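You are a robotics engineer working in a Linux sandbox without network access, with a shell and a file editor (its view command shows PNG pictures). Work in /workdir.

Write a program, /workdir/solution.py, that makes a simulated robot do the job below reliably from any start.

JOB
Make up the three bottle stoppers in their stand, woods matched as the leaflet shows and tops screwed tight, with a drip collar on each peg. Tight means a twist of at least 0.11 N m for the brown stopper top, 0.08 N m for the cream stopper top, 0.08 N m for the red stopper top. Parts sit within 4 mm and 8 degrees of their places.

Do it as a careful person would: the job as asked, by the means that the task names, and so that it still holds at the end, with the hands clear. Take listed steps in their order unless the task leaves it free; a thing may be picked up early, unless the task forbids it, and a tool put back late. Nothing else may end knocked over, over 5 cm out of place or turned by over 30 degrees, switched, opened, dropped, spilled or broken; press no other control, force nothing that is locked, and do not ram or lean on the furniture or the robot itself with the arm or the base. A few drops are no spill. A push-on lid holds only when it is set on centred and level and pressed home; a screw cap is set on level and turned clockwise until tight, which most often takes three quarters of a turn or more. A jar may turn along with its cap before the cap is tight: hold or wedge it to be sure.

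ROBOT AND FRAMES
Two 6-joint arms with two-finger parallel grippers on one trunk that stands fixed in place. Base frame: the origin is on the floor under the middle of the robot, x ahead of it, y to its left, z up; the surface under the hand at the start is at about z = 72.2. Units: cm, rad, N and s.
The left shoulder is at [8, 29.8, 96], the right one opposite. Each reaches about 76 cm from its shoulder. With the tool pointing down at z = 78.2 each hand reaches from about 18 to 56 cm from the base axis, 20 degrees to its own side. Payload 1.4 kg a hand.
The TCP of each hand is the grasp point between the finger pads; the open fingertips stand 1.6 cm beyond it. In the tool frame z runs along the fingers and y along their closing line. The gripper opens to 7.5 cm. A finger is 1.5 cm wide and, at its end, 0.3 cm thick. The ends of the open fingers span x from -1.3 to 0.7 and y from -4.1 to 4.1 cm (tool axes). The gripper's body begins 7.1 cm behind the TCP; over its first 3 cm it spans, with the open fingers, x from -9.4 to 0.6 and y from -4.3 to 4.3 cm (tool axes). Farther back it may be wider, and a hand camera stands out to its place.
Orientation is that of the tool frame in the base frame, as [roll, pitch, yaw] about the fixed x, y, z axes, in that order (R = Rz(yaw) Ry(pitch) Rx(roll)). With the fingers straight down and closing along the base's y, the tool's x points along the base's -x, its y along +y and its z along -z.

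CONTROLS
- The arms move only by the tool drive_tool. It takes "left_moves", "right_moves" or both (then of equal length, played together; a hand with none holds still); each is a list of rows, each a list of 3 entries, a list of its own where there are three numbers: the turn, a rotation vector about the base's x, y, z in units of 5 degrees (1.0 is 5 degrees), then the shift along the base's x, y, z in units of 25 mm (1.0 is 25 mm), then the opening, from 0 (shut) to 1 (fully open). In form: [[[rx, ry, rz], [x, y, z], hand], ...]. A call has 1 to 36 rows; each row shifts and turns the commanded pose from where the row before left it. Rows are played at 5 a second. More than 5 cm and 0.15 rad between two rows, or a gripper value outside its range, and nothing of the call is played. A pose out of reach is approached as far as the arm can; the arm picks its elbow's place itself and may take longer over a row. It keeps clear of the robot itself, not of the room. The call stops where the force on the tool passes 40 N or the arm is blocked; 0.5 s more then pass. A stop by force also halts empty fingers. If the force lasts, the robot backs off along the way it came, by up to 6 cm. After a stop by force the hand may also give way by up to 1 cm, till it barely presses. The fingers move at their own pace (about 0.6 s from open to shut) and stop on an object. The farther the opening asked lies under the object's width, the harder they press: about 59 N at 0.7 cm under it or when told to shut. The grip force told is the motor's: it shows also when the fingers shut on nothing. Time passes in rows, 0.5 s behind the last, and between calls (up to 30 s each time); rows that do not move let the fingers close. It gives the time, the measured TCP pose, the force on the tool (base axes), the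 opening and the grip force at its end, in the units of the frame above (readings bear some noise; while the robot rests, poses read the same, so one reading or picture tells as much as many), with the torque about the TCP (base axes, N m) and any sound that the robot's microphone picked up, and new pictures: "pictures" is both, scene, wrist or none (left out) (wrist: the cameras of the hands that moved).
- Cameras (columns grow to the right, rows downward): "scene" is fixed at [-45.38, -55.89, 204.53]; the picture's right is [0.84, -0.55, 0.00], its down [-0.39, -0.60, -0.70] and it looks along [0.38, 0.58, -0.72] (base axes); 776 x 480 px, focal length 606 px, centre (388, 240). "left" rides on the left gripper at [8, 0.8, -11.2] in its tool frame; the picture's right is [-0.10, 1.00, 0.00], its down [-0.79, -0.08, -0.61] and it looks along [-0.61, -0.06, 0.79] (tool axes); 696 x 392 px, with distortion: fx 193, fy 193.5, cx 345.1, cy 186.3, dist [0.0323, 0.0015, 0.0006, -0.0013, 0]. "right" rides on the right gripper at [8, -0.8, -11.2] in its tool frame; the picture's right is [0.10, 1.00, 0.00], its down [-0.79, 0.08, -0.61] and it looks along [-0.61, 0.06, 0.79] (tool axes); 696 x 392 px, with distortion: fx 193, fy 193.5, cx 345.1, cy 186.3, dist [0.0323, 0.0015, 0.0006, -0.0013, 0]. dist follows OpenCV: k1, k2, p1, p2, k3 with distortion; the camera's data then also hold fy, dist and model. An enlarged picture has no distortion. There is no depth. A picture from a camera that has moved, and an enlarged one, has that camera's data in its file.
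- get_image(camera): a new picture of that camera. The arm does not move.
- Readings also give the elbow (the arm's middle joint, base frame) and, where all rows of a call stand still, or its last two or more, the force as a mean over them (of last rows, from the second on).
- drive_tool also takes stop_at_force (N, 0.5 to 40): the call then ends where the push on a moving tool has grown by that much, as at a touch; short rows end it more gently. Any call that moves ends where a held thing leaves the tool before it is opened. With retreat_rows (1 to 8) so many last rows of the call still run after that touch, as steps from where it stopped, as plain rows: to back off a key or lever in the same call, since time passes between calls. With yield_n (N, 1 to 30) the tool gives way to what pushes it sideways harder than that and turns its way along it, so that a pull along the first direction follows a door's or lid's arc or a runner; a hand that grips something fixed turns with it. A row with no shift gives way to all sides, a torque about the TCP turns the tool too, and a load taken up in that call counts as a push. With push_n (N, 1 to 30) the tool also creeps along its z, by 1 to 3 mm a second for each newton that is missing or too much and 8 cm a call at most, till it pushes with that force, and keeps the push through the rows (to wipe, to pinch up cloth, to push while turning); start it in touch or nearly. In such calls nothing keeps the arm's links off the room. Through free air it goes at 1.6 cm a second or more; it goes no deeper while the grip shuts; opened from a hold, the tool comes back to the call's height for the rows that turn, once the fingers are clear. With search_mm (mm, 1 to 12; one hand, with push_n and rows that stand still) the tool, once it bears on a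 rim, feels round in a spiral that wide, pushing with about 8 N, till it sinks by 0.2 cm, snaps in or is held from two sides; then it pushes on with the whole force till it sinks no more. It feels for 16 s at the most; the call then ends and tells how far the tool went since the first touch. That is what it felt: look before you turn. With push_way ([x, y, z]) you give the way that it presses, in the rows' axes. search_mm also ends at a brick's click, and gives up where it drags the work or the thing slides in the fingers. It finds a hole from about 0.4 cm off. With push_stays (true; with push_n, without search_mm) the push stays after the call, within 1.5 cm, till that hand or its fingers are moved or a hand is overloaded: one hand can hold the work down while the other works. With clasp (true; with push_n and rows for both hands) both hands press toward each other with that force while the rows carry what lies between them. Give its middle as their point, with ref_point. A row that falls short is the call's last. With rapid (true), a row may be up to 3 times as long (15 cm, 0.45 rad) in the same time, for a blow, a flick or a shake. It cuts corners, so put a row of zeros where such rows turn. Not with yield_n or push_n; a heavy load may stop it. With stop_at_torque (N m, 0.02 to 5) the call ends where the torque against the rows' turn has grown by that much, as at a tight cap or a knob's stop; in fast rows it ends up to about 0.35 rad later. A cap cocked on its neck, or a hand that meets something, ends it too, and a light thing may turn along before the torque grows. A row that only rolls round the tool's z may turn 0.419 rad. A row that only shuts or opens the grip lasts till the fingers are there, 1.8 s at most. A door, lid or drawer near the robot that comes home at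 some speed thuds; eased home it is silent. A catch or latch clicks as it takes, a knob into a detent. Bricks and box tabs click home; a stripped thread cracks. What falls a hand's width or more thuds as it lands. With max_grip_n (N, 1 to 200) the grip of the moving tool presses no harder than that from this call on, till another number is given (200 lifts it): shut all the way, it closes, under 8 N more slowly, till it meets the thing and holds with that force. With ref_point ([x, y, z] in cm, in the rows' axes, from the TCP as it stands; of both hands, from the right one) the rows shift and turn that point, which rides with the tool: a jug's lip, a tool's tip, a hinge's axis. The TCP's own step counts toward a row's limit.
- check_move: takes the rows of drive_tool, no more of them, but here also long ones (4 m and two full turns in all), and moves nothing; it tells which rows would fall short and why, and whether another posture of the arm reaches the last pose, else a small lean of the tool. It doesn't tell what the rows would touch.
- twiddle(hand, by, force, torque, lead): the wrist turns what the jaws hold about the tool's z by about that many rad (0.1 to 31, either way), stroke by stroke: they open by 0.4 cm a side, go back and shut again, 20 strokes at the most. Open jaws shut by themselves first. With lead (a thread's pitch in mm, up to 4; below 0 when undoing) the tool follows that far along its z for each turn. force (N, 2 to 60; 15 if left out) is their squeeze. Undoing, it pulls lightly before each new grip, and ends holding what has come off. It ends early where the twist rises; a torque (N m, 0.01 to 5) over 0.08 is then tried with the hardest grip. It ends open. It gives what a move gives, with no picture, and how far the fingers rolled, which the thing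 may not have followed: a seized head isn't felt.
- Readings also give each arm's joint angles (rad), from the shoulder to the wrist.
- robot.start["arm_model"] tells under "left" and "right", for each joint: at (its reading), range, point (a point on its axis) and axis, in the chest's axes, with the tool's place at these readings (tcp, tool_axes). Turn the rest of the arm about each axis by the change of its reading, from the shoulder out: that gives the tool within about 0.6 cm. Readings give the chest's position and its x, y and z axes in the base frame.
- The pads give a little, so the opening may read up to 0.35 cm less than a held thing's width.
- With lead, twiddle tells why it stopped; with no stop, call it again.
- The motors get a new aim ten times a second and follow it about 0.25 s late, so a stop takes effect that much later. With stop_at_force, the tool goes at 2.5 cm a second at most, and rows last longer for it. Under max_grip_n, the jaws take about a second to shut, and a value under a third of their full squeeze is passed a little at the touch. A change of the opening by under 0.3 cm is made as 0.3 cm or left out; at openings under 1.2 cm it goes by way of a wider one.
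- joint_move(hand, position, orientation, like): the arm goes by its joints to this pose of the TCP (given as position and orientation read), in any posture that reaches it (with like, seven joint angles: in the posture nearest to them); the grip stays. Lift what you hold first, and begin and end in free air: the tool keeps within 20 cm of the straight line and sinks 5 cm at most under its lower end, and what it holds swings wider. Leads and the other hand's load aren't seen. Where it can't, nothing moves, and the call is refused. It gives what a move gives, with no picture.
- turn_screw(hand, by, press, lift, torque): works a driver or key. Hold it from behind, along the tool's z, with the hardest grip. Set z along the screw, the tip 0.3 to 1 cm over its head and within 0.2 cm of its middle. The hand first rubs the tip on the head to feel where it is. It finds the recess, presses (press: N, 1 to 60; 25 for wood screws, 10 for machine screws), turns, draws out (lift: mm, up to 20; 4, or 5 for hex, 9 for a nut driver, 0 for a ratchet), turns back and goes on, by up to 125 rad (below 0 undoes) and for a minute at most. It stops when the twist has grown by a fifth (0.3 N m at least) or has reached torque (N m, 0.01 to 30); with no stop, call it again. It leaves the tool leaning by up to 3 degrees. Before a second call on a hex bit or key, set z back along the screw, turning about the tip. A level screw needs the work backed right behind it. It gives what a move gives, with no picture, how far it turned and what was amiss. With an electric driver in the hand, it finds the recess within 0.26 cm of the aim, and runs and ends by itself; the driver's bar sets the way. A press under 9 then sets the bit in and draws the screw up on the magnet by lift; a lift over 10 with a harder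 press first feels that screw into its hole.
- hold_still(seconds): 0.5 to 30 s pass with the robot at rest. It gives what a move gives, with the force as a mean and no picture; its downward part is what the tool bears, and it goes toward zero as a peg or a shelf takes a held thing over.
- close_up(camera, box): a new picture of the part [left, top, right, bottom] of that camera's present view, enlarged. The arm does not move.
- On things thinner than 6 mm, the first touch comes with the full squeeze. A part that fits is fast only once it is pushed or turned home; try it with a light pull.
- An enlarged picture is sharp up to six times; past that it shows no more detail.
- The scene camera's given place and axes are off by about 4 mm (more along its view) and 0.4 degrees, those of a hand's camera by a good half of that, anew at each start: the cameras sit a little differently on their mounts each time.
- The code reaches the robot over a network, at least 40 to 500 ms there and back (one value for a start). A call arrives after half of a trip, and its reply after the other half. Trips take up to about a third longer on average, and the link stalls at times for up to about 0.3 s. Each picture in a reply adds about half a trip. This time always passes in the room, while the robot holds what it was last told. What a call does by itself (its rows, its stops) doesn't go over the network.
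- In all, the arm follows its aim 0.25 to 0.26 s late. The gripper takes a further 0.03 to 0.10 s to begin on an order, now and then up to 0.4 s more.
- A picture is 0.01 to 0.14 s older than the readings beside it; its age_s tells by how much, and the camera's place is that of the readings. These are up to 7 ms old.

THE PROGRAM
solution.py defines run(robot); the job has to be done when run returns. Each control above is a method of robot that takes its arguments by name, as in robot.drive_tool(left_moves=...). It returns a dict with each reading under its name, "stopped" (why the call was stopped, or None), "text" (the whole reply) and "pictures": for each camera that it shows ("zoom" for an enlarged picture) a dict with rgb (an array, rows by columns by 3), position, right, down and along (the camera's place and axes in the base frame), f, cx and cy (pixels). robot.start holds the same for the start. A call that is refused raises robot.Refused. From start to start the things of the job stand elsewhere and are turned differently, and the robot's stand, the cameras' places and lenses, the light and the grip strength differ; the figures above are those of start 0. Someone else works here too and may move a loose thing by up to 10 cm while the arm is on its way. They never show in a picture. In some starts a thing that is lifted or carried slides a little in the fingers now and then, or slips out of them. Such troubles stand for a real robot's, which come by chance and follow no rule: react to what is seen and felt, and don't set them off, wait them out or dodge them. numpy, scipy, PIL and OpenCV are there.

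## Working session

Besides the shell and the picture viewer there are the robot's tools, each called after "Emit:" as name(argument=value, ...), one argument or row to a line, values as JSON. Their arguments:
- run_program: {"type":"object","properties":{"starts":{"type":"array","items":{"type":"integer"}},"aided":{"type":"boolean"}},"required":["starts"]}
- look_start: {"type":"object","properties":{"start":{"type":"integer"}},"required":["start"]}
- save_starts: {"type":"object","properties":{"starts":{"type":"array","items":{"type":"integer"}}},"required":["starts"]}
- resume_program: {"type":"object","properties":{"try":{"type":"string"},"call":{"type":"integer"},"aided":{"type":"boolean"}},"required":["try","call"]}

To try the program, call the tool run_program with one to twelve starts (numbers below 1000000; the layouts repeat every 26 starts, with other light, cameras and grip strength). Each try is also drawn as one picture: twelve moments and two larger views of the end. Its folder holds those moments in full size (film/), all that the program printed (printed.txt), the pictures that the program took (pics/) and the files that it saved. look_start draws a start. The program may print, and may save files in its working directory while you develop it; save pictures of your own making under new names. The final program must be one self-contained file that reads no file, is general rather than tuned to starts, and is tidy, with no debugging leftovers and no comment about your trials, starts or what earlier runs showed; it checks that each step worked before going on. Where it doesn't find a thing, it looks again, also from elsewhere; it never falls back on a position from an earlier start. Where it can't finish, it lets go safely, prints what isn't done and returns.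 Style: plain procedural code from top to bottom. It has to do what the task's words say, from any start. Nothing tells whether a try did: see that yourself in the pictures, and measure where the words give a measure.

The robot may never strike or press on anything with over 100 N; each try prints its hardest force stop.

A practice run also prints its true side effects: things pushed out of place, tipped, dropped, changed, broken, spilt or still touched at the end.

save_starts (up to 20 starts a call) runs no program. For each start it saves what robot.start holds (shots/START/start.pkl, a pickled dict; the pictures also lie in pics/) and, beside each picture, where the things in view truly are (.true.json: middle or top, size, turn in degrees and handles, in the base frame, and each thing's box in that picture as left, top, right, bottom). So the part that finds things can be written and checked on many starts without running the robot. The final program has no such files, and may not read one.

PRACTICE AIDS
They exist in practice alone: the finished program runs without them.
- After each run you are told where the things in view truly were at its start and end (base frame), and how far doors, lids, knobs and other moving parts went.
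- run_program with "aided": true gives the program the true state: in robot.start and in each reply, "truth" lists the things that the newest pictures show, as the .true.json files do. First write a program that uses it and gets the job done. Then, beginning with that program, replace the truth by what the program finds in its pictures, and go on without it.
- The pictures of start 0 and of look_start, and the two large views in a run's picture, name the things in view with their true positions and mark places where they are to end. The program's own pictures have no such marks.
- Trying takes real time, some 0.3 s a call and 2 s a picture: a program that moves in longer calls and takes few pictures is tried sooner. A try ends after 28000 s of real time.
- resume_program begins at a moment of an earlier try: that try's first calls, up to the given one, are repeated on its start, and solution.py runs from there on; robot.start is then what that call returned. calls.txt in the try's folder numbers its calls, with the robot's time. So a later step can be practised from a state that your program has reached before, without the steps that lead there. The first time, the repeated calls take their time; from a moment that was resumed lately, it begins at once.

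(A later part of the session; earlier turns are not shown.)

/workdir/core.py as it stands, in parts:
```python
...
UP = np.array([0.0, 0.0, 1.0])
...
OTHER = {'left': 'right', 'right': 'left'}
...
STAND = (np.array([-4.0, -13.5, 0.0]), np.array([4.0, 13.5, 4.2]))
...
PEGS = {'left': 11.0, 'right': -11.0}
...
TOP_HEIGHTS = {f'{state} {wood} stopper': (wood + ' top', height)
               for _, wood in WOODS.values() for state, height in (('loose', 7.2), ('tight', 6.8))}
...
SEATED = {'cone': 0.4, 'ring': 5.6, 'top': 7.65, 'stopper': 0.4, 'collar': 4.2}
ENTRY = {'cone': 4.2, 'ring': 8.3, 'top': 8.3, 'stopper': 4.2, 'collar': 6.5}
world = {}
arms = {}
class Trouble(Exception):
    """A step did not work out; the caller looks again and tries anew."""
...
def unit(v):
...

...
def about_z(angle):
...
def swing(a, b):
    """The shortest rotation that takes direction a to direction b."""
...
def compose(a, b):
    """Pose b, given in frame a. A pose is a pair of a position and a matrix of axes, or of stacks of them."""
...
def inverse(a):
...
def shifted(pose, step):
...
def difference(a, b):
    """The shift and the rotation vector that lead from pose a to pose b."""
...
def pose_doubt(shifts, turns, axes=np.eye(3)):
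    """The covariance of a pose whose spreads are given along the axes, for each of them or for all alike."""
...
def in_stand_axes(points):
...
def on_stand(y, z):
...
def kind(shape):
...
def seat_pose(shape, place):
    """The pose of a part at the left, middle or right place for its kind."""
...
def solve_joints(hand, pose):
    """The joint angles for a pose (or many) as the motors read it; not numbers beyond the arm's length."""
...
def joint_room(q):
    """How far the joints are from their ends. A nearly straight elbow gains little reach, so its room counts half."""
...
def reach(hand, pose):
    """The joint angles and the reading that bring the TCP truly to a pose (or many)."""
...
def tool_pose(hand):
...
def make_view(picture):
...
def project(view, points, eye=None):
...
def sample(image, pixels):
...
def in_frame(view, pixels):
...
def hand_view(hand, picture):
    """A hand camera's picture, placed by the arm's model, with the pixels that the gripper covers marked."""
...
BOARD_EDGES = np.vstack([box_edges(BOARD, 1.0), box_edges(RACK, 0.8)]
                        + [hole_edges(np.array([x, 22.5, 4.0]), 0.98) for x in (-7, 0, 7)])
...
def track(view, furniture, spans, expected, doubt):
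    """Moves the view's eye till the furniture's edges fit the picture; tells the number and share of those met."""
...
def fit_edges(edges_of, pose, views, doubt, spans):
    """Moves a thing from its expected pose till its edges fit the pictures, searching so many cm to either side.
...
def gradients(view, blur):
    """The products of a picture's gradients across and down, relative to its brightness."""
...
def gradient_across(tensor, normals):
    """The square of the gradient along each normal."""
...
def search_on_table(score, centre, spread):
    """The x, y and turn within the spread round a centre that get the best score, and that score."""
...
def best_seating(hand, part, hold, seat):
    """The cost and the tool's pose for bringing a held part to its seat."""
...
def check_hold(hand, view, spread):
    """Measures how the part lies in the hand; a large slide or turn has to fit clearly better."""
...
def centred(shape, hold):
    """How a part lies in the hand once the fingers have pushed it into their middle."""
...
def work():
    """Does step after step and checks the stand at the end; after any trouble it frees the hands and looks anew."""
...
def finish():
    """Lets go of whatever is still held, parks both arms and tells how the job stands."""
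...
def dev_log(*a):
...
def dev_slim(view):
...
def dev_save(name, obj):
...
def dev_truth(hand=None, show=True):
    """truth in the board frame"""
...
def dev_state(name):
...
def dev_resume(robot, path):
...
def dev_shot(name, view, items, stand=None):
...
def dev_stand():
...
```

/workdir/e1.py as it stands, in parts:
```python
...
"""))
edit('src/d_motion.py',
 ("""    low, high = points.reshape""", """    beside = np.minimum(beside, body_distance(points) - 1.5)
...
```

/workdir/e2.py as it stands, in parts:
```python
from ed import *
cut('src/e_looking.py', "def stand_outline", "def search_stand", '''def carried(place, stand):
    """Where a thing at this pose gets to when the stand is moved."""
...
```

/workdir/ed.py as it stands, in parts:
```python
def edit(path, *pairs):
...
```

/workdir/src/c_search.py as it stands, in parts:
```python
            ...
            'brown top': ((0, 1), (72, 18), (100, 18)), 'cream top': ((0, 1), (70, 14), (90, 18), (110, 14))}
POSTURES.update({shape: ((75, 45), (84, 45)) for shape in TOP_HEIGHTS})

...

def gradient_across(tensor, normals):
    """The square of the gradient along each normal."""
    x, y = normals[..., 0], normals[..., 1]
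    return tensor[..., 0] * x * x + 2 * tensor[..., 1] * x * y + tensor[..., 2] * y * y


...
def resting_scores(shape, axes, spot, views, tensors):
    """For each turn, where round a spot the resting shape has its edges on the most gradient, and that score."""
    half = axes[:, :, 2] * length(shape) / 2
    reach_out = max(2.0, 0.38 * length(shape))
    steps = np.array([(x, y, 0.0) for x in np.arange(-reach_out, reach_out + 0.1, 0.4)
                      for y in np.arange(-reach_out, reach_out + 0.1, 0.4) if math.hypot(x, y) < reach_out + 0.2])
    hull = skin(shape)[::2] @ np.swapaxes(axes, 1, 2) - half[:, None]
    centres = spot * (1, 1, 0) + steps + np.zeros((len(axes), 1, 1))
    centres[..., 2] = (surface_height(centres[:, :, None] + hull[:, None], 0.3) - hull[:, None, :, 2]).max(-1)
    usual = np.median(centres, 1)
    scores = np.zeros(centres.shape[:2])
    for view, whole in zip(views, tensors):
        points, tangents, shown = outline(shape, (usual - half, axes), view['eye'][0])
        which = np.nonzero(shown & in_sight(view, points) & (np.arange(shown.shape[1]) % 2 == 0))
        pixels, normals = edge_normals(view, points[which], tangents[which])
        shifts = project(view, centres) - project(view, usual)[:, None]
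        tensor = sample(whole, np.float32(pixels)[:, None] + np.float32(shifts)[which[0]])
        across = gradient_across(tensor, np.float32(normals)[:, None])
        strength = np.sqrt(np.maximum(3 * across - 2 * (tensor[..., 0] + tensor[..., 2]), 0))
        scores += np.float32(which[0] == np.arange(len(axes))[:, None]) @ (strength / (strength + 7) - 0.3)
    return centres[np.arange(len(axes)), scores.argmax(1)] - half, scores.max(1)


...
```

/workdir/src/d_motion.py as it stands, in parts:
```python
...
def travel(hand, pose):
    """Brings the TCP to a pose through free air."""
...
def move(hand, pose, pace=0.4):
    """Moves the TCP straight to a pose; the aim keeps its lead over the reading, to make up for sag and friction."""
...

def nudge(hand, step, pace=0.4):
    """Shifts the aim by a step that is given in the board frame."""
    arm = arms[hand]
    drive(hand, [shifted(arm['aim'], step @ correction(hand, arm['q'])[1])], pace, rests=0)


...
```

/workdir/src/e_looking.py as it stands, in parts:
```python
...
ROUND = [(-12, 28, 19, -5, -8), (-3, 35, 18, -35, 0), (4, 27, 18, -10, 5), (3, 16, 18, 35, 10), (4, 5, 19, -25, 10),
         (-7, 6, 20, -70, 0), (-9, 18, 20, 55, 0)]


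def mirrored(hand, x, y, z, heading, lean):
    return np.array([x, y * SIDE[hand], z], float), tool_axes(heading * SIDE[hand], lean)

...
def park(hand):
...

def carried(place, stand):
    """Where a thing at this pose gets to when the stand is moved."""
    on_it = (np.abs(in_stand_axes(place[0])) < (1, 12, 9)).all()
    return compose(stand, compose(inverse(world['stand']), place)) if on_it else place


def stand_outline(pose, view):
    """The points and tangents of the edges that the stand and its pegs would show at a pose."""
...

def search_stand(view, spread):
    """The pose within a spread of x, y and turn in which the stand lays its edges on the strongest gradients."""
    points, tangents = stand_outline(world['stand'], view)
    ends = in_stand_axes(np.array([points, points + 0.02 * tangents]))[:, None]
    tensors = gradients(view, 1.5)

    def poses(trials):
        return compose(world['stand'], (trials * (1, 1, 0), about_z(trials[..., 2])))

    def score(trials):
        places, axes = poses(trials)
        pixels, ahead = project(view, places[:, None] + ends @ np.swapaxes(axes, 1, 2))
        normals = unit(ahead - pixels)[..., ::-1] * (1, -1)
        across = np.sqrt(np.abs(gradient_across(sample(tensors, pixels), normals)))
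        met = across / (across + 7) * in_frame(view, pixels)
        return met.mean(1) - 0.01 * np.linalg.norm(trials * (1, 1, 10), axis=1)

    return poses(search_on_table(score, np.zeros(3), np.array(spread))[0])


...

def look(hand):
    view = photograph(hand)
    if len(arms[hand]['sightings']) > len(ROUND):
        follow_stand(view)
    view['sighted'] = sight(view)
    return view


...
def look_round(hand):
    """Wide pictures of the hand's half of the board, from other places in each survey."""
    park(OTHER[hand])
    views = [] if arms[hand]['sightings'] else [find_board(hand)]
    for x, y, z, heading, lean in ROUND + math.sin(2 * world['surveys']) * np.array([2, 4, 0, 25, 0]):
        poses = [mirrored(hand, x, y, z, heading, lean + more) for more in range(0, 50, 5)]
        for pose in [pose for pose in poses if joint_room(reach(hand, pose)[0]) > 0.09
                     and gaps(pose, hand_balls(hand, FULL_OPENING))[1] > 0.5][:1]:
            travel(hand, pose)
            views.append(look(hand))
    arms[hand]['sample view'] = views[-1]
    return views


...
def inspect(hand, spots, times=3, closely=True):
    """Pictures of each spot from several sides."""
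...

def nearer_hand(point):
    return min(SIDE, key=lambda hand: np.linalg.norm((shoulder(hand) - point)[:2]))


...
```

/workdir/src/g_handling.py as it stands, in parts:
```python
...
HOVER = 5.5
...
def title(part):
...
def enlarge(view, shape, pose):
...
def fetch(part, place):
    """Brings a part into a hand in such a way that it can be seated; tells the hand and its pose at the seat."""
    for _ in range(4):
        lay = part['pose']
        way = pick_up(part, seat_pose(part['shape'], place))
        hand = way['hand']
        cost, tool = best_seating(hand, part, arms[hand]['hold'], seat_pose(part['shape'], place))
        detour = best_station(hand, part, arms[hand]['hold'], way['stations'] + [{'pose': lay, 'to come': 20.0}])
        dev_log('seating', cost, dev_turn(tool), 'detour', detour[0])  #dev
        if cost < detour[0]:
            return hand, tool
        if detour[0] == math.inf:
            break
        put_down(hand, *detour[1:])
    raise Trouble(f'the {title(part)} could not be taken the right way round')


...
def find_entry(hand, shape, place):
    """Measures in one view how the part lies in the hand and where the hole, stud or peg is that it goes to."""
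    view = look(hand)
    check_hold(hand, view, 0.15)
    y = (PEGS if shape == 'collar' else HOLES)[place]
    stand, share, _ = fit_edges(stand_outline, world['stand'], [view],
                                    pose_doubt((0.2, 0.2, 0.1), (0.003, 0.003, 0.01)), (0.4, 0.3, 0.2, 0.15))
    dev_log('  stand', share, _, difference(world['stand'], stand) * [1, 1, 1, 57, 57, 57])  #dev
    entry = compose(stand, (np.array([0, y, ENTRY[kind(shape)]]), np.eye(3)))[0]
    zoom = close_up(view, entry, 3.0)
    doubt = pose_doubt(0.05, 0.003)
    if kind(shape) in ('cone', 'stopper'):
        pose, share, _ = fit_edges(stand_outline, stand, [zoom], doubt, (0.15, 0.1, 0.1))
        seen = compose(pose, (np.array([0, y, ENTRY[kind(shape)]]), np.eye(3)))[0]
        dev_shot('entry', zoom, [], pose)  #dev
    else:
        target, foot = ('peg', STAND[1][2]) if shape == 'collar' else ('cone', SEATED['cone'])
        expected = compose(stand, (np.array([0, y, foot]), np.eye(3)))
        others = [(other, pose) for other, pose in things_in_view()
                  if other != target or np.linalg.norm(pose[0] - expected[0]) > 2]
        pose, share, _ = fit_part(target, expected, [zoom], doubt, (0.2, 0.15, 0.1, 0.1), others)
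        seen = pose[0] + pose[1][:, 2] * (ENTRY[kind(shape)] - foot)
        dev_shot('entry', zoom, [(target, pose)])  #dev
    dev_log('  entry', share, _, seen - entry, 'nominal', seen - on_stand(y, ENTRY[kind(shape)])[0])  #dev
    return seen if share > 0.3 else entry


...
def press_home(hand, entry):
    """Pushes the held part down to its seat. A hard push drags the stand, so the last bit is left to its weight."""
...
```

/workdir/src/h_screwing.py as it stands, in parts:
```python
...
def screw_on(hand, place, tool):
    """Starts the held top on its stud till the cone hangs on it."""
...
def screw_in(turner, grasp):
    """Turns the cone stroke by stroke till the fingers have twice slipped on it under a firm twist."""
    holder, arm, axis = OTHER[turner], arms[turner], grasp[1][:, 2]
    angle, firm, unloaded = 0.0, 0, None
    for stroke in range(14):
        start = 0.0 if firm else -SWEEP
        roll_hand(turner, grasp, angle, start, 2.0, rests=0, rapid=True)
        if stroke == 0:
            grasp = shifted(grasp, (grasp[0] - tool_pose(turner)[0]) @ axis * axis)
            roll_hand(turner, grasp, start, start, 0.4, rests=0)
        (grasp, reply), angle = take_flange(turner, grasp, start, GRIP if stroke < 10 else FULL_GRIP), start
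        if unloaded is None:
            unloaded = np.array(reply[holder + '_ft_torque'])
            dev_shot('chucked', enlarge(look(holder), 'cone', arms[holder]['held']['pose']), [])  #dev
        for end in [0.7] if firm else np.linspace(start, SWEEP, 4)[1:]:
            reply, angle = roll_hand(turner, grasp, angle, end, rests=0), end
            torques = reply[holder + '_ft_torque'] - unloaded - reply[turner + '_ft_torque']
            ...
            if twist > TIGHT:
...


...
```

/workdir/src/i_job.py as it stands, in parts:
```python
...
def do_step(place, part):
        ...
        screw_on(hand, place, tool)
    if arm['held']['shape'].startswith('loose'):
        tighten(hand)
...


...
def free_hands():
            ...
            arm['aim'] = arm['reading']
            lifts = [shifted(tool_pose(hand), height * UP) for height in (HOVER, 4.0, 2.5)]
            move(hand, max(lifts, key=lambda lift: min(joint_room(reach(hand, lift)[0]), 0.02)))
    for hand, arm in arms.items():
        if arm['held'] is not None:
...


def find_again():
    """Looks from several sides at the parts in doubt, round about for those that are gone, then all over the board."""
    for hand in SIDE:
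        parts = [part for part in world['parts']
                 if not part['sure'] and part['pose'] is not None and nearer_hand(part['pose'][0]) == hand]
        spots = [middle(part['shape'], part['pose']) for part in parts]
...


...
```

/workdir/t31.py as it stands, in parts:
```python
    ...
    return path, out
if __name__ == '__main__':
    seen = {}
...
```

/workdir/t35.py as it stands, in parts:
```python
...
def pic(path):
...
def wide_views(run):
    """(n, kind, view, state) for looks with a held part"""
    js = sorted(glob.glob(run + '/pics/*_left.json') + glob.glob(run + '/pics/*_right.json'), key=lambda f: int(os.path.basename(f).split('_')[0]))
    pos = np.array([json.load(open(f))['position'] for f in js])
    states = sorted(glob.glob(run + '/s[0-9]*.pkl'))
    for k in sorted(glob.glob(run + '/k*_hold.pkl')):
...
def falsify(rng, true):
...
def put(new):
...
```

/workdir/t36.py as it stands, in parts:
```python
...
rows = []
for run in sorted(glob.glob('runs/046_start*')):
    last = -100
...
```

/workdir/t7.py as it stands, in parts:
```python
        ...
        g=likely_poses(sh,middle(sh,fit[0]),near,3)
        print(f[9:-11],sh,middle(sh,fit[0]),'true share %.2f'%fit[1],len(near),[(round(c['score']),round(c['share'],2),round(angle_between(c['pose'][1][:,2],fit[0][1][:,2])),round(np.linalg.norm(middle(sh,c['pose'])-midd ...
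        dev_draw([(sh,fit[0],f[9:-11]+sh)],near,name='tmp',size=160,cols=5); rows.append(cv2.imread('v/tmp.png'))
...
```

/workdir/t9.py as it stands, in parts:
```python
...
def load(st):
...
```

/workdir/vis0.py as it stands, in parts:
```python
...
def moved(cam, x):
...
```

```bash
cd /workdir && export OMP_NUM_THREADS=1 && grep -n "" src/e_looking.py | sed -n '52,108p' | cut -c1-140 | grep -n "dev" ; cat ed.py; python - <<'EOF'
from ed import *
s = open('src/e_looking.py').read()
a = s.index('def search_stand'); b = s.index('def look(hand)')
new = '''def search_stand(views, spread, blur):
    """The pose within a spread of x, y and turn in which the stand lays its edges on the strongest gradients."""
    outlines = [stand_outline(world['stand'], view) for view in views]
    ends = [in_stand_axes(np.array([points, points + 0.02 * tangents]))[:, None] for points, tangents in outlines]
    tensors = [gradients(view, blur) for view in views]

    def poses(trials):
        return compose(world['stand'], (trials * (1, 1, 0), about_z(trials[..., 2])))

    def score(trials):
        places, axes = poses(trials)
        met = []
        for view, local, tensor in zip(views, ends, tensors):
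            pixels, ahead = project(view, places[:, None] + local @ np.swapaxes(axes, 1, 2))
            normals = unit(ahead - pixels)[..., ::-1] * (1, -1)
            across = np.sqrt(np.abs(gradient_across(sample(tensor, pixels), normals)))
            met.append(across / (across + 7) * in_frame(view, pixels))
        return np.hstack(met).mean(1) - 0.01 * np.linalg.norm(trials * (1, 1, 10), axis=1) / spread[0] * 2

    return poses(search_on_table(score, np.zeros(3), np.array(spread))[0])


def fit_stand(views, searches):
    """The stand's pose in the pictures, if they show it at its old place or within one of the searches."""
    doubt = pose_doubt((0.2, 0.2, 0.08), (0.003, 0.003, 0.02))
    for search in [None] + searches:
        start = search_stand(views, *search) if search else world['stand']
        pose, share, count = fit_edges(stand_outline, start, views, doubt, (0.4, 0.3, 0.2, 0.15, 0.15))
        dev_log('  follow', search, share, count, difference(world['stand'], pose) * [1, 1, 1, 57, 57, 57]) if search or share < 0.55 or len(views) > 1 else None  #dev
        if share > 0.55 and count >= 40:
            return pose
    return None


def stand_shift(view, pose):
    """How far the stand's edges in the picture are from their old places, on average, if it stands at a pose."""
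    shown = stand_outline(pose, view)[0]
    return np.linalg.norm(in_stand_axes(shown) - (shown - pose[0]) @ pose[1], axis=1).mean()


def note_stand(pose):
    """Takes the stand to be at a new pose on the board, with all that is in it."""
    new = pose[0] * (1, 1, 0), about_z(math.atan2(pose[1][1, 0], pose[1][0, 0]))
    dev_log('STAND', new[0], math.degrees(math.atan2(new[1][1, 0], new[1][0, 0])), dev_stand())  #dev
    for part in world['parts']:
        if part['pose'] is not None:
            part['pose'] = carried(part['pose'], new)
    world['stand'] = new


def follow_stand(view):
    """The stand is loose: a small shift that a picture shows against the board is noted."""
    old = world['stand']
    if len(stand_outline(old, view)[0]) < 45 or np.linalg.norm(view['eye'][0] - old[0]) > 32:
        return
    pose = fit_stand([view], [NUDGED])
    if pose is None or stand_shift(view, pose) < 0.45:
        return
    by_board = dict(view)
    track(by_board, BOARD_EDGES, (8, 5, 3, 2), view['eye'], pose_doubt(0.3, 0.012))
    if stand_shift(by_board, compose(by_board['eye'], compose(inverse(view['eye']), pose))) >= 0.45:
        note_stand(pose)


'''
s = s[:a] + new + s[b:]
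s = s.replace('''         (-7, 6, 20, -70, 0), (-9, 18, 20, 55, 0)]
''', '''         (-7, 6, 20, -70, 0), (-9, 18, 20, 55, 0)]
# Searches for the stand: how far it may have gone in x, y and turn, and how much the pictures are blurred for that.
NUDGED = (2, 2, 0.15), 1.5
MOVED = (11, 11, 0.6), 3.0
''')
s = s.replace('''def nearer_hand(point):''', '''def find_stand(hand):
    """Looks down on the stand from several sides and finds it, wherever it has been moved."""
    views = inspect(hand, [on_stand(y, STAND[1][2])[0] for y in PEGS.values()], closely=False)
    dev_save('f%04d' % _dev['n'], dict(views=[dev_slim(v) for v in views])); dev_state('stand')  #dev
    pose = fit_stand(views, [NUDGED, MOVED]) if views else None
    if pose is None:
        raise Trouble('the stand has not been found')
    if max(stand_shift(view, pose) for view in views) > 0.3:
        note_stand(pose)


def nearer_hand(point):''')
open('src/e_looking.py', 'w').write(s)
EOF
python build.py; cat > t37.py <<'EOF'
from t35 import *
import time
_dev = core._dev
def top_views(run):
    js = sorted(glob.glob(run + '/pics/*_left.json') + glob.glob(run + '/pics/*_right.json'), key=lambda f: int(os.path.basename(f).split('_')[0]))
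    load(sorted(glob.glob(run + '/s[0-9]*.pkl'))[-1]); _dev['quiet'] = True
    out = []
    for f in js[-5:]:
        hand = 'left' if 'left' in f else 'right'; arm = arms[hand]; m = arm['sample view']
        p = pic(f); given = make_view(p)['eye']
        reading = compose(given, inverse(compose(inverse(m['reading']), m['given'])))
        arm.update(reading=reading, q=solve_joints(hand, reading))
        v = hand_view(hand, p)
        if abs(v['tool'][0][2] - 16) < 1.6 and v['tool'][1][2, 2] < -0.8: out.append(v)
    return out
if __name__ == '__main__':
    rng = np.random.default_rng(0)
    for run in sorted(glob.glob('runs/046_start*'))[int(sys.argv[1])::2]:
        views = top_views(run)[:3]; true = world['stand']
        D = pose_doubt((0.2, 0.2, 0.08), (0.003, 0.003, 0.02)); S = (0.4, 0.3, 0.2, 0.15, 0.15)
        print(run[5:], len(views), np.round(fit_edges(stand_outline, true, views, D, S)[1:], 2), end=' | ')
        for _ in range(6):
            falsify(rng, true); t = time.time()
            pose = fit_stand(views, [NUDGED, MOVED])
            print('none' if pose is None else '%.2f' % np.abs(difference(true, pose) * [1, 1, 1, 13, 13, 13]).max(), end=' ')
            put(true)
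        print('%.1fs' % (time.time() - t))
EOF
(python t37.py 0 > v/a0.txt & python t37.py 1 > v/a1.txt; wait); cat v/a0.txt v/a1.txt
```

```text
34:85:        dev_log('  follow', spread, share, count, difference(old, pose) * [1, 1, 1, 57, 57, 57]) if spread or share < 0.55 else None  #de
43:94:    dev_log('  by board', stand_shift(view, pose), stand_shift(by_board, compose(by_board['eye'], compose(inverse(view['eye']), pose)))) 
47:98:    dev_log('STAND', new[0], math.degrees(math.atan2(new[1][1, 0], new[1][0, 0])), share, count, dev_stand())  #dev
def edit(path, *pairs):
    s = open(path).read()
    for a, b in pairs:
        assert s.count(a) == 1, (path, a, s.count(a))
        s = s.replace(a, b)
    open(path, 'w').write(s)
def cut(path, start, end, new):
    s = open(path).read()
    a = s.index(start); b = s.index(end, a) if end else len(s)
    open(path, 'w').write(s[:a] + new + s[b:])
046_start101 3 [  0.81 314.  ] | 0.04 none 0.05 none 0.05 0.05 5.0s
046_start124 3 [  0.77 345.  ] | 0.09 0.09 0.09 0.09 0.10 0.10 7.5s
046_start78 3 [  0.72 337.  ] | 0.05 0.06 0.05 0.05 0.05 0.05 6.9s
046_start87 3 [  0.71 246.  ] | 0.08 0.14 0.12 0.14 none none 7.7s
046_start93 3 [  0.75 294.  ] | 0.09 0.09 0.10 0.10 0.08 0.10 5.8s
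046_start97 3 [  0.75 257.  ] | 0.10 0.10 0.09 0.10 none 0.09 4.6s
046_start118 3 [  0.73 327.  ] | 0.06 none 0.06 0.06 0.06 0.07 5.6s
046_start126 3 [  0.79 251.  ] | 0.06 0.06 0.07 none 0.07 0.07 5.0s
046_start82 3 [  0.75 353.  ] | 0.08 0.09 0.09 0.09 0.09 0.09 7.5s
046_start89 3 [  0.76 297.  ] | 0.09 0.08 0.07 0.08 0.08 none 5.6s
046_start96 3 [  0.74 315.  ] | 0.14 0.13 0.14 0.13 0.13 0.14 7.6s
046_start99 3 [  0.77 410.  ] | 0.07 0.06 0.06 0.07 0.07 0.06 7.2s
```

```bash
cd /workdir && export OMP_NUM_THREADS=1 && cat > t38.py <<'EOF'
from t37 import *
rng = np.random.default_rng(0)
orig = core.search_on_table
info = {}
def spy(score, centre, spread):
    best, s = orig(score, centre, spread)
    rel = compose(inverse(world['stand']), info['true']); t = np.array([[rel[0][0], rel[0][1], math.atan2(rel[1][1, 0], rel[1][0, 0])]])
    info['r'] = (best, s, t[0], score(t)[0]); return best, s
core.search_on_table = spy
D = pose_doubt((0.2, 0.2, 0.08), (0.003, 0.003, 0.02)); S = (0.4, 0.3, 0.2, 0.15, 0.15)
for run in sorted(glob.glob('runs/046_start*'))[int(sys.argv[1])::2]:
    views = top_views(run)[:3]; true = info['true'] = world['stand']
    for _ in range(6):
        falsify(rng, true)
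        start = search_stand(views, *MOVED)
        pose, share, count = fit_edges(stand_outline, start, views, D, S)
        if share < 0.55: print(run[5:], 'share %.2f' % share, *[np.round(x, 2) for x in info['r']])
        put(true)
EOF
(python t38.py 0 > v/a0.txt & python t38.py 1 > v/a1.txt; wait); cat v/a0.txt v/a1.txt; nproc
```

```text
046_start101 share 0.21 [ 9.68 -9.34 -0.66] 0.55 [-8.1   2.59 -0.41] 0.56
046_start101 share 0.31 [12.06  6.23  0.18] 0.54 [-8.49 -0.76  0.5 ] 0.53
046_start87 share 0.31 [-3.43  1.51  0.16] 0.48 [-1.73 -9.38  0.13] 0.46
046_start87 share 0.16 [ 8.13 -2.26  0.2 ] 0.51 [-6.84 -1.64 -0.43] 0.51
046_start97 share 0.14 [12.07  6.29 -0.64] 0.51 [-4.99  7.96  0.23] 0.48
046_start118 share 0.23 [-6.47  1.86 -0.25] 0.56 [-8.1   2.59 -0.41] 0.59
046_start126 share 0.15 [12.16 -3.12  0.31] 0.53 [-7.21  2.   -0.15] 0.54
046_start89 share 0.20 [-3.38 -2.51 -0.08] 0.5 [-6.84 -1.64 -0.43] 0.58
1
```

```bash
cd /workdir && export OMP_NUM_THREADS=1 && python - <<'EOF'
from ed import *
edit('src/c_search.py', ('''def gradient_across(tensor, normals):
    """The square of the gradient along each normal."""
    x, y = normals[..., 0], normals[..., 1]
    return tensor[..., 0] * x * x + 2 * tensor[..., 1] * x * y + tensor[..., 2] * y * y
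''', '''def edge_likeness(tensor, normals):
    """From 0 to 1: how clearly the gradients show an edge across each normal."""
    x, y = normals[..., 0], normals[..., 1]
    across = tensor[..., 0] * x * x + 2 * tensor[..., 1] * x * y + tensor[..., 2] * y * y
    strength = np.sqrt(np.maximum(3 * across - 2 * (tensor[..., 0] + tensor[..., 2]), 0))
    return strength / (strength + 7)
'''), ('''        across = gradient_across(tensor, np.float32(normals)[:, None])
        strength = np.sqrt(np.maximum(3 * across - 2 * (tensor[..., 0] + tensor[..., 2]), 0))
        scores += np.float32(which[0] == np.arange(len(axes))[:, None]) @ (strength / (strength + 7) - 0.3)
''', '''        met = edge_likeness(tensor, np.float32(normals)[:, None])
        scores += np.float32(which[0] == np.arange(len(axes))[:, None]) @ (met - 0.3)
'''))
edit('src/e_looking.py', ('''            across = np.sqrt(np.abs(gradient_across(sample(tensor, pixels), normals)))
            met.append(across / (across + 7) * in_frame(view, pixels))
        return np.hstack(met).mean(1) - 0.01 * np.linalg.norm(trials * (1, 1, 10), axis=1) / spread[0] * 2
''', '''            met.append((edge_likeness(sample(tensor, pixels), normals) - 0.25) * in_frame(view, pixels))
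        return np.hstack(met).mean(1) - 0.02 * np.linalg.norm(trials * (1, 1, 10), axis=1) / spread[0]
'''))
EOF
python build.py; for b in 3.0 2.0; do sed -i "s/^MOVED = .*/MOVED = (11, 11, 0.6), $b/" src/e_looking.py; python build.py; echo blur $b; python t38.py 0; python t38.py 1; done
```

```text
blur 3.0
046_start96 share 0.21 [10.94 -3.91  0.19] 0.24 [ 9.   -3.43  0.  ] 0.17
blur 2.0
046_start96 share 0.20 [11.02 -3.97  0.19] 0.2 [ 9.   -3.43  0.  ] 0.16
```

```bash
cd /workdir && export OMP_NUM_THREADS=1 && python - <<'EOF'
from ed import *
edit('src/e_looking.py',
('def search_stand(views, spread, blur):', 'def search_stand(views, around, spread, blur):'),
('''    outlines = [stand_outline(world['stand'], view) for view in views]
    ends = [in_stand_axes(np.array([points, points + 0.02 * tangents]))[:, None] for points, tangents in outlines]
''', '''    outlines = [stand_outline(around, view) for view in views]
    ends = [(np.array([[points], [points + 0.02 * tangents]]) - around[0]) @ around[1] for points, tangents in outlines]
'''),
("        return compose(world['stand'], (trials * (1, 1, 0), about_z(trials[..., 2])))", "        return compose(around, (trials * (1, 1, 0), about_z(trials[..., 2])))"),
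('''    """The stand's pose in the pictures, if they show it at its old place or within one of the searches."""
    doubt = pose_doubt((0.2, 0.2, 0.08), (0.003, 0.003, 0.02))
''', '''    """The stand's pose, if the pictures show it at its old place or where one search after another leads."""
    start, doubt = world['stand'], pose_doubt((0.2, 0.2, 0.08), (0.003, 0.003, 0.02))
'''),
("start = search_stand(views, *search) if search else world['stand']", "start = search_stand(views, start, *search) if search else start"),
("MOVED = (11, 11, 0.6), 2.0", "MOVED = (11, 11, 0.6), 2.5"),
("fit_stand(views, [NUDGED, MOVED]) if views", "fit_stand(views, [MOVED, NUDGED, MOVED]) if views"),
)
EOF
python build.py; sed -i 's/\[NUDGED, MOVED\]/[MOVED, NUDGED, MOVED]/; s/default_rng(0)/default_rng(int(sys.argv[2]))/' t37.py; python t37.py 0 0; python t37.py 1 0; python t37.py 0 5;  python t37.py 1 7; grep -n "def insert" -A12 src/g_handling.py; grep -n "set_in_place\|screw_on\|insert(\|best_seating\|fetch(" src/*.py | cut -c1-170; sed -n 69,79p src/f_planning.py
```

```text
046_start101 3 [  0.81 314.  ] | 0.05 0.04 0.05 0.04 0.05 0.05 4.6s
046_start124 3 [  0.77 345.  ] | 0.09 0.09 0.09 0.09 0.10 0.10 3.7s
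046_start78 3 [  0.72 337.  ] | 0.06 0.06 0.06 0.05 0.05 0.05 4.3s
046_start87 3 [  0.71 246.  ] | 0.12 0.14 0.12 0.14 0.12 0.12 2.4s
046_start93 3 [  0.75 294.  ] | 0.09 0.09 0.10 0.10 0.09 0.10 2.3s
046_start97 3 [  0.75 257.  ] | 0.10 0.09 0.10 0.10 0.10 0.10 3.8s
046_start118 3 [  0.73 327.  ] | 0.06 0.06 0.07 0.06 0.06 0.06 5.0s
046_start126 3 [  0.79 251.  ] | 0.06 0.06 0.07 0.07 0.07 0.07 3.6s
046_start82 3 [  0.75 353.  ] | 0.08 0.09 0.09 0.09 0.09 0.09 2.4s
046_start89 3 [  0.76 297.  ] | 0.07 0.07 0.07 0.08 0.08 0.07 3.7s
046_start96 3 [  0.74 315.  ] | 0.14 0.13 0.14 0.14 0.13 0.14 5.0s
046_start99 3 [  0.77 410.  ] | 0.06 0.06 0.06 0.07 0.07 0.07 8.1s
046_start101 3 [  0.81 314.  ] | 0.05 0.05 0.05 0.05 0.05 0.05 5.1s
046_start124 3 [  0.77 345.  ] | 0.10 0.09 0.10 0.09 0.10 0.10 4.2s
046_start78 3 [  0.72 337.  ] | 0.06 0.05 0.05 0.05 0.05 0.05 3.5s
046_start87 3 [  0.71 246.  ] | 0.13 0.12 0.14 0.14 0.14 0.11 3.1s
046_start93 3 [  0.75 294.  ] | 0.08 0.10 0.10 0.10 0.08 0.09 4.7s
046_start97 3 [  0.75 257.  ] | 0.09 0.09 0.10 0.10 0.10 0.10 3.7s
046_start118 3 [  0.73 327.  ] | 0.07 0.06 0.06 0.05 0.06 0.06 2.7s
046_start126 3 [  0.79 251.  ] | 0.07 0.06 0.06 0.07 0.07 0.06 3.6s
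046_start82 3 [  0.75 353.  ] | 0.09 0.09 0.08 0.09 0.08 0.09 2.2s
046_start89 3 [  0.76 297.  ] | 0.07 0.07 0.08 0.07 0.08 0.08 3.4s
046_start96 3 [  0.74 315.  ] | 0.14 0.14 0.15 0.13 0.14 0.13 3.0s
046_start99 3 [  0.77 410.  ] | 0.06 0.07 0.06 0.06 0.06 0.07 3.7s
190:def insert(hand, place, tool):
191-    """Sets the held part over its hole, stud or peg, pecks till it sinks, and lowers it to its seat."""
192-    arm = arms[hand]
193-    shape = arm['held']['shape']
194-    depth = ENTRY[kind(shape)] - SEATED[kind(shape)]
195-    travel(hand, shifted(tool, (depth + 2.0) * UP))
196-    entry = find_entry(hand, shape, place)
197-    level_over(hand, entry + 1.3 * UP)
198-    outward = unit((entry - shoulder(hand)) * (1, 1, 0))
199-    sideways = np.cross(UP, outward)
200-    for i, (out, side) in enumerate(PECKS):
201-        if i % 2 == 0:
202-            entry = find_entry(hand, shape, place)
src/f_planning.py:182:def best_seating(hand, part, hold, seat):
src/g_handling.py:128:def fetch(part, place):
src/g_handling.py:134:        cost, tool = best_seating(hand, part, arms[hand]['hold'], seat_pose(part['shape'], place))
src/g_handling.py:190:def insert(hand, place, tool):
src/g_handling.py:260:def set_in_place(hand, place, tool):
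src/g_handling.py:262:    press_home(hand, insert(hand, place, tool))
src/h_screwing.py:69:def screw_on(hand, place, tool):
src/h_screwing.py:73:        start_thread(hand, insert(hand, place, tool))
src/i_job.py:44:    hand, tool = fetch(part, place)
src/i_job.py:47:        screw_on(hand, place, tool)
src/i_job.py:50:        cost, tool = best_seating(hand, arm['held'], arm['hold'], seat_pose('stopper', place))
src/i_job.py:53:    set_in_place(hand, place, tool)
src/i_job.py:72:        cost, tool = best_seating(hand, part, arm['hold'], seat_pose(shape, place))
src/i_job.py:74:            return set_in_place(hand, place, tool)


def seat_costs(hand, shape, seat, poses, openings, but):
    """The cost of seating a part from each tool pose. A top needs room for a stroke; the camera should look aslant."""
    costs = []
    for stroke in np.radians(np.linspace(0, -STROKE, 4)) if kind(shape) == 'top' else [0.0]:
        swung = compose((seat[0], about_z(stroke)), shifted(poses, -seat[0]))
        costs.append(pose_costs(hand, swung, openings, but)[0])
    return np.mean(costs, 0) + 1.5 * (1 + poses[1][:, 2, 2]) + 30 * np.maximum(poses[1][:, 2, 0], 0) ** 2
```

```bash
cd /workdir && export OMP_NUM_THREADS=1 && python - <<'EOF'
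from ed import *
edit('src/c_search.py', ("POSTURES.update({shape: ((75, 45), (84, 45)) for shape in TOP_HEIGHTS})", "POSTURES.update({shape: ((0, 1), (75, 45), (84, 45)) for shape in TOP_HEIGHTS})"))
edit('src/d_motion.py', ('''def nudge(hand, step, pace=0.4):''', '''def rise(hand, height):
    """Lifts the hand straight up, by less where the arm does not reach that high."""
    lifts = [shifted(tool_pose(hand), share * height * UP) for share in (1.0, 0.7, 0.45)]
    move(hand, max(lifts, key=lambda lift: min(joint_room(reach(hand, lift)[0]), 0.02)))


def nudge(hand, step, pace=0.4):'''))
edit('src/i_job.py',
('''            lifts = [shifted(tool_pose(hand), height * UP) for height in (HOVER, 4.0, 2.5)]
            move(hand, max(lifts, key=lambda lift: min(joint_room(reach(hand, lift)[0]), 0.02)))
''', '''            rise(hand, HOVER)
'''),
('''    hand, tool = fetch(part, place)
    arm = arms[hand]
''', '''    hand = fetch(part, place)
'''),
("screw_on(hand, place, tool)", "screw_on(hand, place)"),
("    if arm['held']['shape'].startswith('loose'):", "    if arms[hand]['held']['shape'].startswith('loose'):"),
('''        cost, tool = best_seating(hand, arm['held'], arm['hold'], seat_pose('stopper', place))
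        if cost == math.inf:
            raise Trouble(f"the {title(arm['held'])} can't be brought to its hole as it is held")
    set_in_place(hand, place, tool)
''', '''        dev_state('tight')  #dev
    set_in_place(hand, place)
'''),
('''        cost, tool = best_seating(hand, part, arm['hold'], seat_pose(shape, place))
        if cost < math.inf:
            return set_in_place(hand, place, tool)
''', '''        if best_seating(hand, part, arm['hold'], seat_pose(shape, place))[0] < math.inf:
            return set_in_place(hand, place)
'''),
('''    """Looks from several sides at the parts in doubt, round about for those that are gone, then all over the board."""
''', '''    """Looks from several sides at the parts in doubt, round about for those that are gone, then all over the board."""
    if any(not part['sure'] and part['pose'] is not None and in_the_stand(part['pose']) for part in world['parts']):
        find_stand(nearer_hand(world['stand'][0]))
'''))
edit('src/e_looking.py', ('''def carried(place, stand):
    """Where a thing at this pose gets to when the stand is moved."""
    on_it = (np.abs(in_stand_axes(place[0])) < (1, 12, 9)).all()
    return compose(stand, compose(inverse(world['stand']), place)) if on_it else place
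''', '''def in_the_stand(place):
    return (np.abs(in_stand_axes(place[0])) < (1, 12, 9)).all()


def carried(place, stand):
    """Where a thing at this pose gets to when the stand is moved."""
    return compose(stand, compose(inverse(world['stand']), place)) if in_the_stand(place) else place
'''))
edit('src/h_screwing.py', ("def screw_on(hand, place, tool):", "def screw_on(hand, place):"), ("insert(hand, place, tool)", "insert(hand, place)"),
("            dev_shot('chucked', enlarge(look(holder), 'cone', arms[holder]['held']['pose']), [])  #dev\n", ""))
edit('src/g_handling.py',
('''can be seated; tells the hand and its pose at the seat."""''', '''can be seated; tells the hand."""'''),
("            return hand, tool\n", "            return hand\n"),
("def set_in_place(hand, place, tool):", "def set_in_place(hand, place):"),
("press_home(hand, insert(hand, place, tool))", "press_home(hand, insert(hand, place))"),
('''    """Measures in one view how the part lies in the hand and where the hole, stud or peg is that it goes to."""
''', '''    """Measures in one view how the part lies in the hand and where the hole, stud or peg is that it goes to.

    Also tells whether the view shows the stand where it should be.
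    """
'''),
('''    stand, share, _ = fit_edges(stand_outline, world['stand'], [view],
                                    pose_doubt((0.2, 0.2, 0.1), (0.003, 0.003, 0.01)), (0.4, 0.3, 0.2, 0.15))
''', '''    stand, shown, _ = fit_edges(stand_outline, world['stand'], [view],
                                pose_doubt((0.2, 0.2, 0.1), (0.003, 0.003, 0.01)), (0.4, 0.3, 0.2, 0.15))
'''),
("dev_log('  stand', share, _,", "dev_log('  stand', shown, _,"),
("    return seen if share > 0.3 else entry\n", "    return seen if share > 0.3 else entry, shown > 0.4\n"),
('''def insert(hand, place, tool):
''', '''def approach(hand, place):
    """Brings the held part over its place and tells the entry. If the stand isn't seen there, the other hand looks."""
    part, shape = arms[hand]['held'], arms[hand]['held']['shape']
    confirmed = None
    for _ in range(3):
        cost, tool = best_seating(hand, part, arms[hand]['hold'], seat_pose(shape, place))
        if cost == math.inf:
            raise Trouble(f"the {title(part)} can't be brought to its place as it is held")
        travel(hand, shifted(tool, (ENTRY[kind(shape)] - SEATED[kind(shape)] + 2.0) * UP))
        entry, shown = find_entry(hand, shape, place)
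        if shown or world['stand'] is confirmed:
            return entry
        dev_log('STAND GONE?', dev_stand())  #dev
        confirmed = world['stand']
        rise(hand, 7.0)
        find_stand(OTHER[hand])
        park(OTHER[hand])
    raise Trouble('the stand does not stay in its place')


def insert(hand, place):
'''),
('''    travel(hand, shifted(tool, (depth + 2.0) * UP))
    entry = find_entry(hand, shape, place)
''', '''    entry = approach(hand, place)
'''),
('''            entry = find_entry(hand, shape, place)
''', '''            entry = find_entry(hand, shape, place)[0]
'''))
EOF
grep -n "cost, tool = best_seating" -B3 -A6 src/g_handling.py | head -30; cat > exp21.py <<'EOF'
_choose = choose_step
class _Stop(BaseException): pass
def choose_step(tries):
    if _dev['n'] > 1300: raise _Stop
    return _choose(tries)
_run = run
def run(robot):
    try: _run(robot)
    except _Stop: print('stopped for the test')
EOF
python build.py exp21.py
```

```text
131-        lay = part['pose']
132-        way = pick_up(part, seat_pose(part['shape'], place))
133-        hand = way['hand']
134:        cost, tool = best_seating(hand, part, arms[hand]['hold'], seat_pose(part['shape'], place))
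135-        detour = best_station(hand, part, arms[hand]['hold'], way['stations'] + [{'pose': lay, 'to come': 20.0}])
136-        dev_log('seating', cost, dev_turn(tool), 'detour', detour[0])  #dev
137-        if cost < detour[0]:
138-            return hand
139-        if detour[0] == math.inf:
140-            break
--
195-    part, shape = arms[hand]['held'], arms[hand]['held']['shape']
196-    confirmed = None
197-    for _ in range(3):
198:        cost, tool = best_seating(hand, part, arms[hand]['hold'], seat_pose(shape, place))
199-        if cost == math.inf:
200-            raise Trouble(f"the {title(part)} can't be brought to its place as it is held")
201-        travel(hand, shifted(tool, (ENTRY[kind(shape)] - SEATED[kind(shape)] + 2.0) * UP))
202-        entry, shown = find_entry(hand, shape, place)
203-        if shown or world['stand'] is confirmed:
204-            return entry
DUPLICATE choose_step
DUPLICATE run
```

Emit:
run_program(
  starts=[147],
  aided=true,
)

```text
start 147: the program ran to its end; ended at 1245 s after 869 calls; force stops 0; side effects: none; picture: runs/051_start147/film.png
truly, at the start (base frame, cm): steel stopper cone middle [55.1, 31.3, 77.3], turned -92.0 degrees; cream spacer ring middle [64.3, 23.0, 73.8], turned -60.0 degrees; steel stopper cone middle [35.6, 42.7, 77.3], turned -170.0 degrees; red spacer ring middle [42.8, 30.0, 74.2], turned 81.0 degrees; steel stopper cone middle [67.5, 32.2, 73.4], turned -86.0 degrees; brown spacer ring middle [54.5, 40.8, 74.2], turned -49.0 degrees; wide drip collar middle [30.6, -15.2, 74.1], turned 18.0 degrees; wide drip collar middle [55.1, -33.6, 74.4], turned 70.0 degrees; brown stopper top middle [33.8, -4.1, 75.1], turned -89.0 degrees; cream stopper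 top middle [54.3, -19.7, 75.1], turned -145.0 degrees; red stopper top middle [39.9, -35.7, 75.2], turned 41.0 degrees
truly, at the end (base frame, cm): steel stopper cone middle [53.6, 4.1, 77.7], turned 100.0 degrees; cream spacer ring middle [53.5, 9.9, 79.8], turned -35.0 degrees; steel stopper cone middle [53.6, -1.8, 77.7], turned 101.0 degrees; red spacer ring middle [53.6, 4.1, 79.8], turned -69.0 degrees; steel stopper cone middle [53.6, 9.9, 77.7], turned -34.0 degrees; brown spacer ring middle [53.6, -1.8, 79.8], turned 88.0 degrees; wide drip collar middle [53.7, -6.9, 78.6], turned -34.0 degrees; wide drip collar middle [53.5, 14.9, 78.6], turned -179.0 degrees; brown stopper top middle [53.6, 9.9, 82.8], turned -165.0 degrees; cream stopper top middle [53.6, 4.1, 83.0], turned 140.0 degrees; red stopper top middle [53.6, -1.8, 82.4], turned 119.0 degrees
All three stoppers are made up and tight, and both collars are on their pegs.
```

```bash
cd /workdir && export OMP_NUM_THREADS=1 && python brief.py 051 | sed 's/ L p1//g; s/ R p1//g'; ls runs/051_start147 | grep '^[sf][0-9]' | tr '\n' ' '; grep -n "STAND\|follow\|   stand " runs/051_start147/log.txt | cut -c1-140 | tail -22; sed -i "s/        cost, tool = best_seating(hand, part, arms\[hand\]\['hold'\], seat_pose(part\['shape'\], place))/        cost = best_seating(hand, part, arms[hand]['hold'], seat_pose(part['shape'], place))[0]/; s/dev_log('seating', cost, dev_turn(tool), /dev_log('seating', cost, /" src/g_handling.py; sed -n 134,136p src/g_handling.py; grep -n seating brief.py
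```

```text
== runs/051_start147 868 1239s | 121:r.stecon | 153:m.stecon | 185:l.stecon L(6.1) put | 242:r.brorin L p2 | 283:m.redrin L(2.21) p2 | 324:l.crerin | 355:m.cretop R(3.64) put R p2 p1 | 501:r.redtop p1 | 620:l.brotop p1 | 739:l.redcol R(3.15) put | 795:r.redcol
f0839.pkl s0121_found.pkl s0153_steel_cone.pkl s0185_steel_cone.pkl s0242_steel_cone.pkl s0283_brown_ring.pkl s0324_red_ring.pkl s0355_cream_ring.pkl s0482_tight.pkl s0501_cream_top.pkl s0600_tight.pkl s0620_red_top.pkl s0720_tight.pkl s0739_brown_top.pkl s0795_red_collar.pkl s0828_red_collar.pkl s0839_stand.pkl s0868_found.pkl 175:[264 368s]   stand 0.8 103 [ 0.03  0.07  0.02  0.02 -0.    0.15]
206:[299 408s]   stand 0.92 81 [ 0.   -0.14 -0.03 -0.01  0.01 -0.17]
210:[304 411s]   stand 0.96 73 [-0.   -0.14 -0.03 -0.01  0.01 -0.13]
241:[340 450s]   stand 0.63 96 [-0.13 -0.31 -0.21 -0.   -0.23  0.62]
245:[345 454s]   stand 0.63 98 [-0.16 -0.3  -0.23 -0.11 -0.21  0.34]
284:[395 531s]   stand 0.75 75 [ 0.11 -0.01  0.01 -0.07 -0.02  0.4 ]
288:[400 534s]   stand 0.72 71 [ 0.1  -0.03 -0.01 -0.07 -0.02  0.56]
324:[486 676s]   stand 0.61 115 [ 0.12  0.09 -0.08  0.1  -0.07  0.21]
328:[491 679s]   stand 0.62 105 [ 0.15  0.07 -0.08  0.1  -0.    0.11]
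352:[517 714s]   stand 0.7 129 [ 0.07  0.12  0.05 -0.09 -0.01  0.37]
356:[522 717s]   stand 0.69 128 [ 0.03  0.17  0.05 -0.1   0.01  0.34]
386:[604 858s]   stand 0.77 170 [ 0.11  0.04 -0.03 -0.14 -0.01  0.08]
390:[609 861s]   stand 0.76 166 [ 0.13 -0.02 -0.02 -0.16 -0.02  0.01]
412:[637 900s]   stand 0.68 130 [ 0.14  0.02 -0.09  0.18 -0.08  0.65]
416:[642 903s]   stand 0.71 123 [ 0.12 -0.01 -0.1   0.17 -0.06  0.56]
447:[724 1046s]   stand 0.75 174 [ 0.05 -0.13 -0.09  0.1  -0.12  0.29]
451:[729 1050s]   stand 0.75 158 [ 0.07 -0.12 -0.09  0.06 -0.1   0.21]
491:[780 1132s]   stand 0.78 50 [ 0.09 -0.01  0.03 -0.01 -0.    0.03]
495:[785 1136s]   stand 0.79 50 [ 0.07 -0.    0.04 -0.02  0.01 -0.05]
517:[812 1171s]   stand 0.71 114 [ 0.08  0.02  0.01  0.07 -0.11  0.4 ]
521:[817 1175s]   stand 0.74 106 [ 0.08  0.   -0.01  0.08 -0.1   0.28]
535:[839 1205s]   follow None 0.77 389 [ 0.12  0.03 -0.06  0.05  0.02  0.17]
        cost = best_seating(hand, part, arms[hand]['hold'], seat_pose(part['shape'], place))[0]
        detour = best_station(hand, part, arms[hand]['hold'], way['stations'] + [{'pose': lay, 'to come': 20.0}])
        dev_log('seating', cost, 'detour', detour[0])  #dev
```

```bash
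cd /workdir && export OMP_NUM_THREADS=1 && cat > exp22.py <<'EOF'
def run(robot):
    dev_resume(robot, '/workdir/runs/051_start147/s0720_tight.pkl')
    for a in arms.values(): a['aim'] = a['reading']
    arm = arms['left']
    view = look('left')
    T = {t['name']: t['c'] for t in dev_truth() if t['c'][2] > 20}
    print(T, dev_stand(), compose(tool_pose('left'), arm['hold'])[0])
    top, cone = T['brown stopper top'], T['steel stopper cone']
    axis = unit(top - cone)
    old = compose(tool_pose('left'), arm['hold'])
    pose = cone - 3.95 * axis, swing(old[1][:, 2], axis) @ old[1]
    arm['hold'] = centred(arm['held']['shape'], compose(inverse(tool_pose('left')), pose))
    check_hold('left', view, 0.4)
    check_hold('left', view, 0.15)
    try:
        set_in_place('left', 'left')
    except Trouble as t:
        print('TROUBLE', t)
    work()
    finish()
EOF
python build.py exp22.py
```

```text
DUPLICATE run
```

Emit:
resume_program(
  try="050_start147",
  call=759,
  aided=true,
)

```text
start 147: the program ran to its end; ended at 1269 s after 147 calls; force stops 0; side effects: none; picture: runs/052_start147/film.png
truly, at the start (base frame, cm): steel stopper cone middle [55.1, 31.3, 77.3], turned -92.0 degrees; cream spacer ring middle [64.3, 23.0, 73.8], turned -60.0 degrees; steel stopper cone middle [35.6, 42.7, 77.3], turned -170.0 degrees; red spacer ring middle [42.8, 30.0, 74.2], turned 81.0 degrees; steel stopper cone middle [67.5, 32.2, 73.4], turned -86.0 degrees; brown spacer ring middle [54.5, 40.8, 74.2], turned -49.0 degrees; wide drip collar middle [30.6, -15.2, 74.1], turned 18.0 degrees; wide drip collar middle [55.1, -33.6, 74.4], turned 70.0 degrees; brown stopper top middle [33.8, -4.1, 75.1], turned -89.0 degrees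; cream stopper top middle [54.3, -19.7, 75.1], turned -145.0 degrees; red stopper top middle [39.9, -35.7, 75.2], turned 41.0 degrees
truly, at the end (base frame, cm): steel stopper cone middle [47.0, 3.9, 77.7], turned -100.0 degrees; cream spacer ring middle [44.6, 9.3, 79.8], turned -57.0 degrees; steel stopper cone middle [49.4, -1.3, 77.7], turned -99.0 degrees; red spacer ring middle [47.0, 3.9, 79.8], turned -20.0 degrees; steel stopper cone middle [44.6, 9.2, 77.7], turned 4.0 degrees; brown spacer ring middle [49.4, -1.2, 79.8], turned 159.0 degrees; wide drip collar middle [51.5, -6.0, 78.6], turned -21.0 degrees; wide drip collar middle [42.5, 13.8, 78.6], turned 36.0 degrees; brown stopper top middle [44.6, 9.2, 82.8], turned -126.0 degrees; cream stopper top middle [47.0, 3.9, 83.0], turned 163.0 degrees; red stopper top middle [49.4, -1.3, 82.4], turned 140.0 degrees
{'cream spacer ring': array([-18.2, -10.7,  30.8]), 'steel stopper cone': array([-19.6, -12. ,  31.5]), 'brown stopper top': array([-15.9,  -9. ,  29.9])} ['true [-0.6 -0.1] -65.0'] [-20.59 -15.78  31.92]
All three stoppers are made up and tight, and both collars are on their pegs.
```

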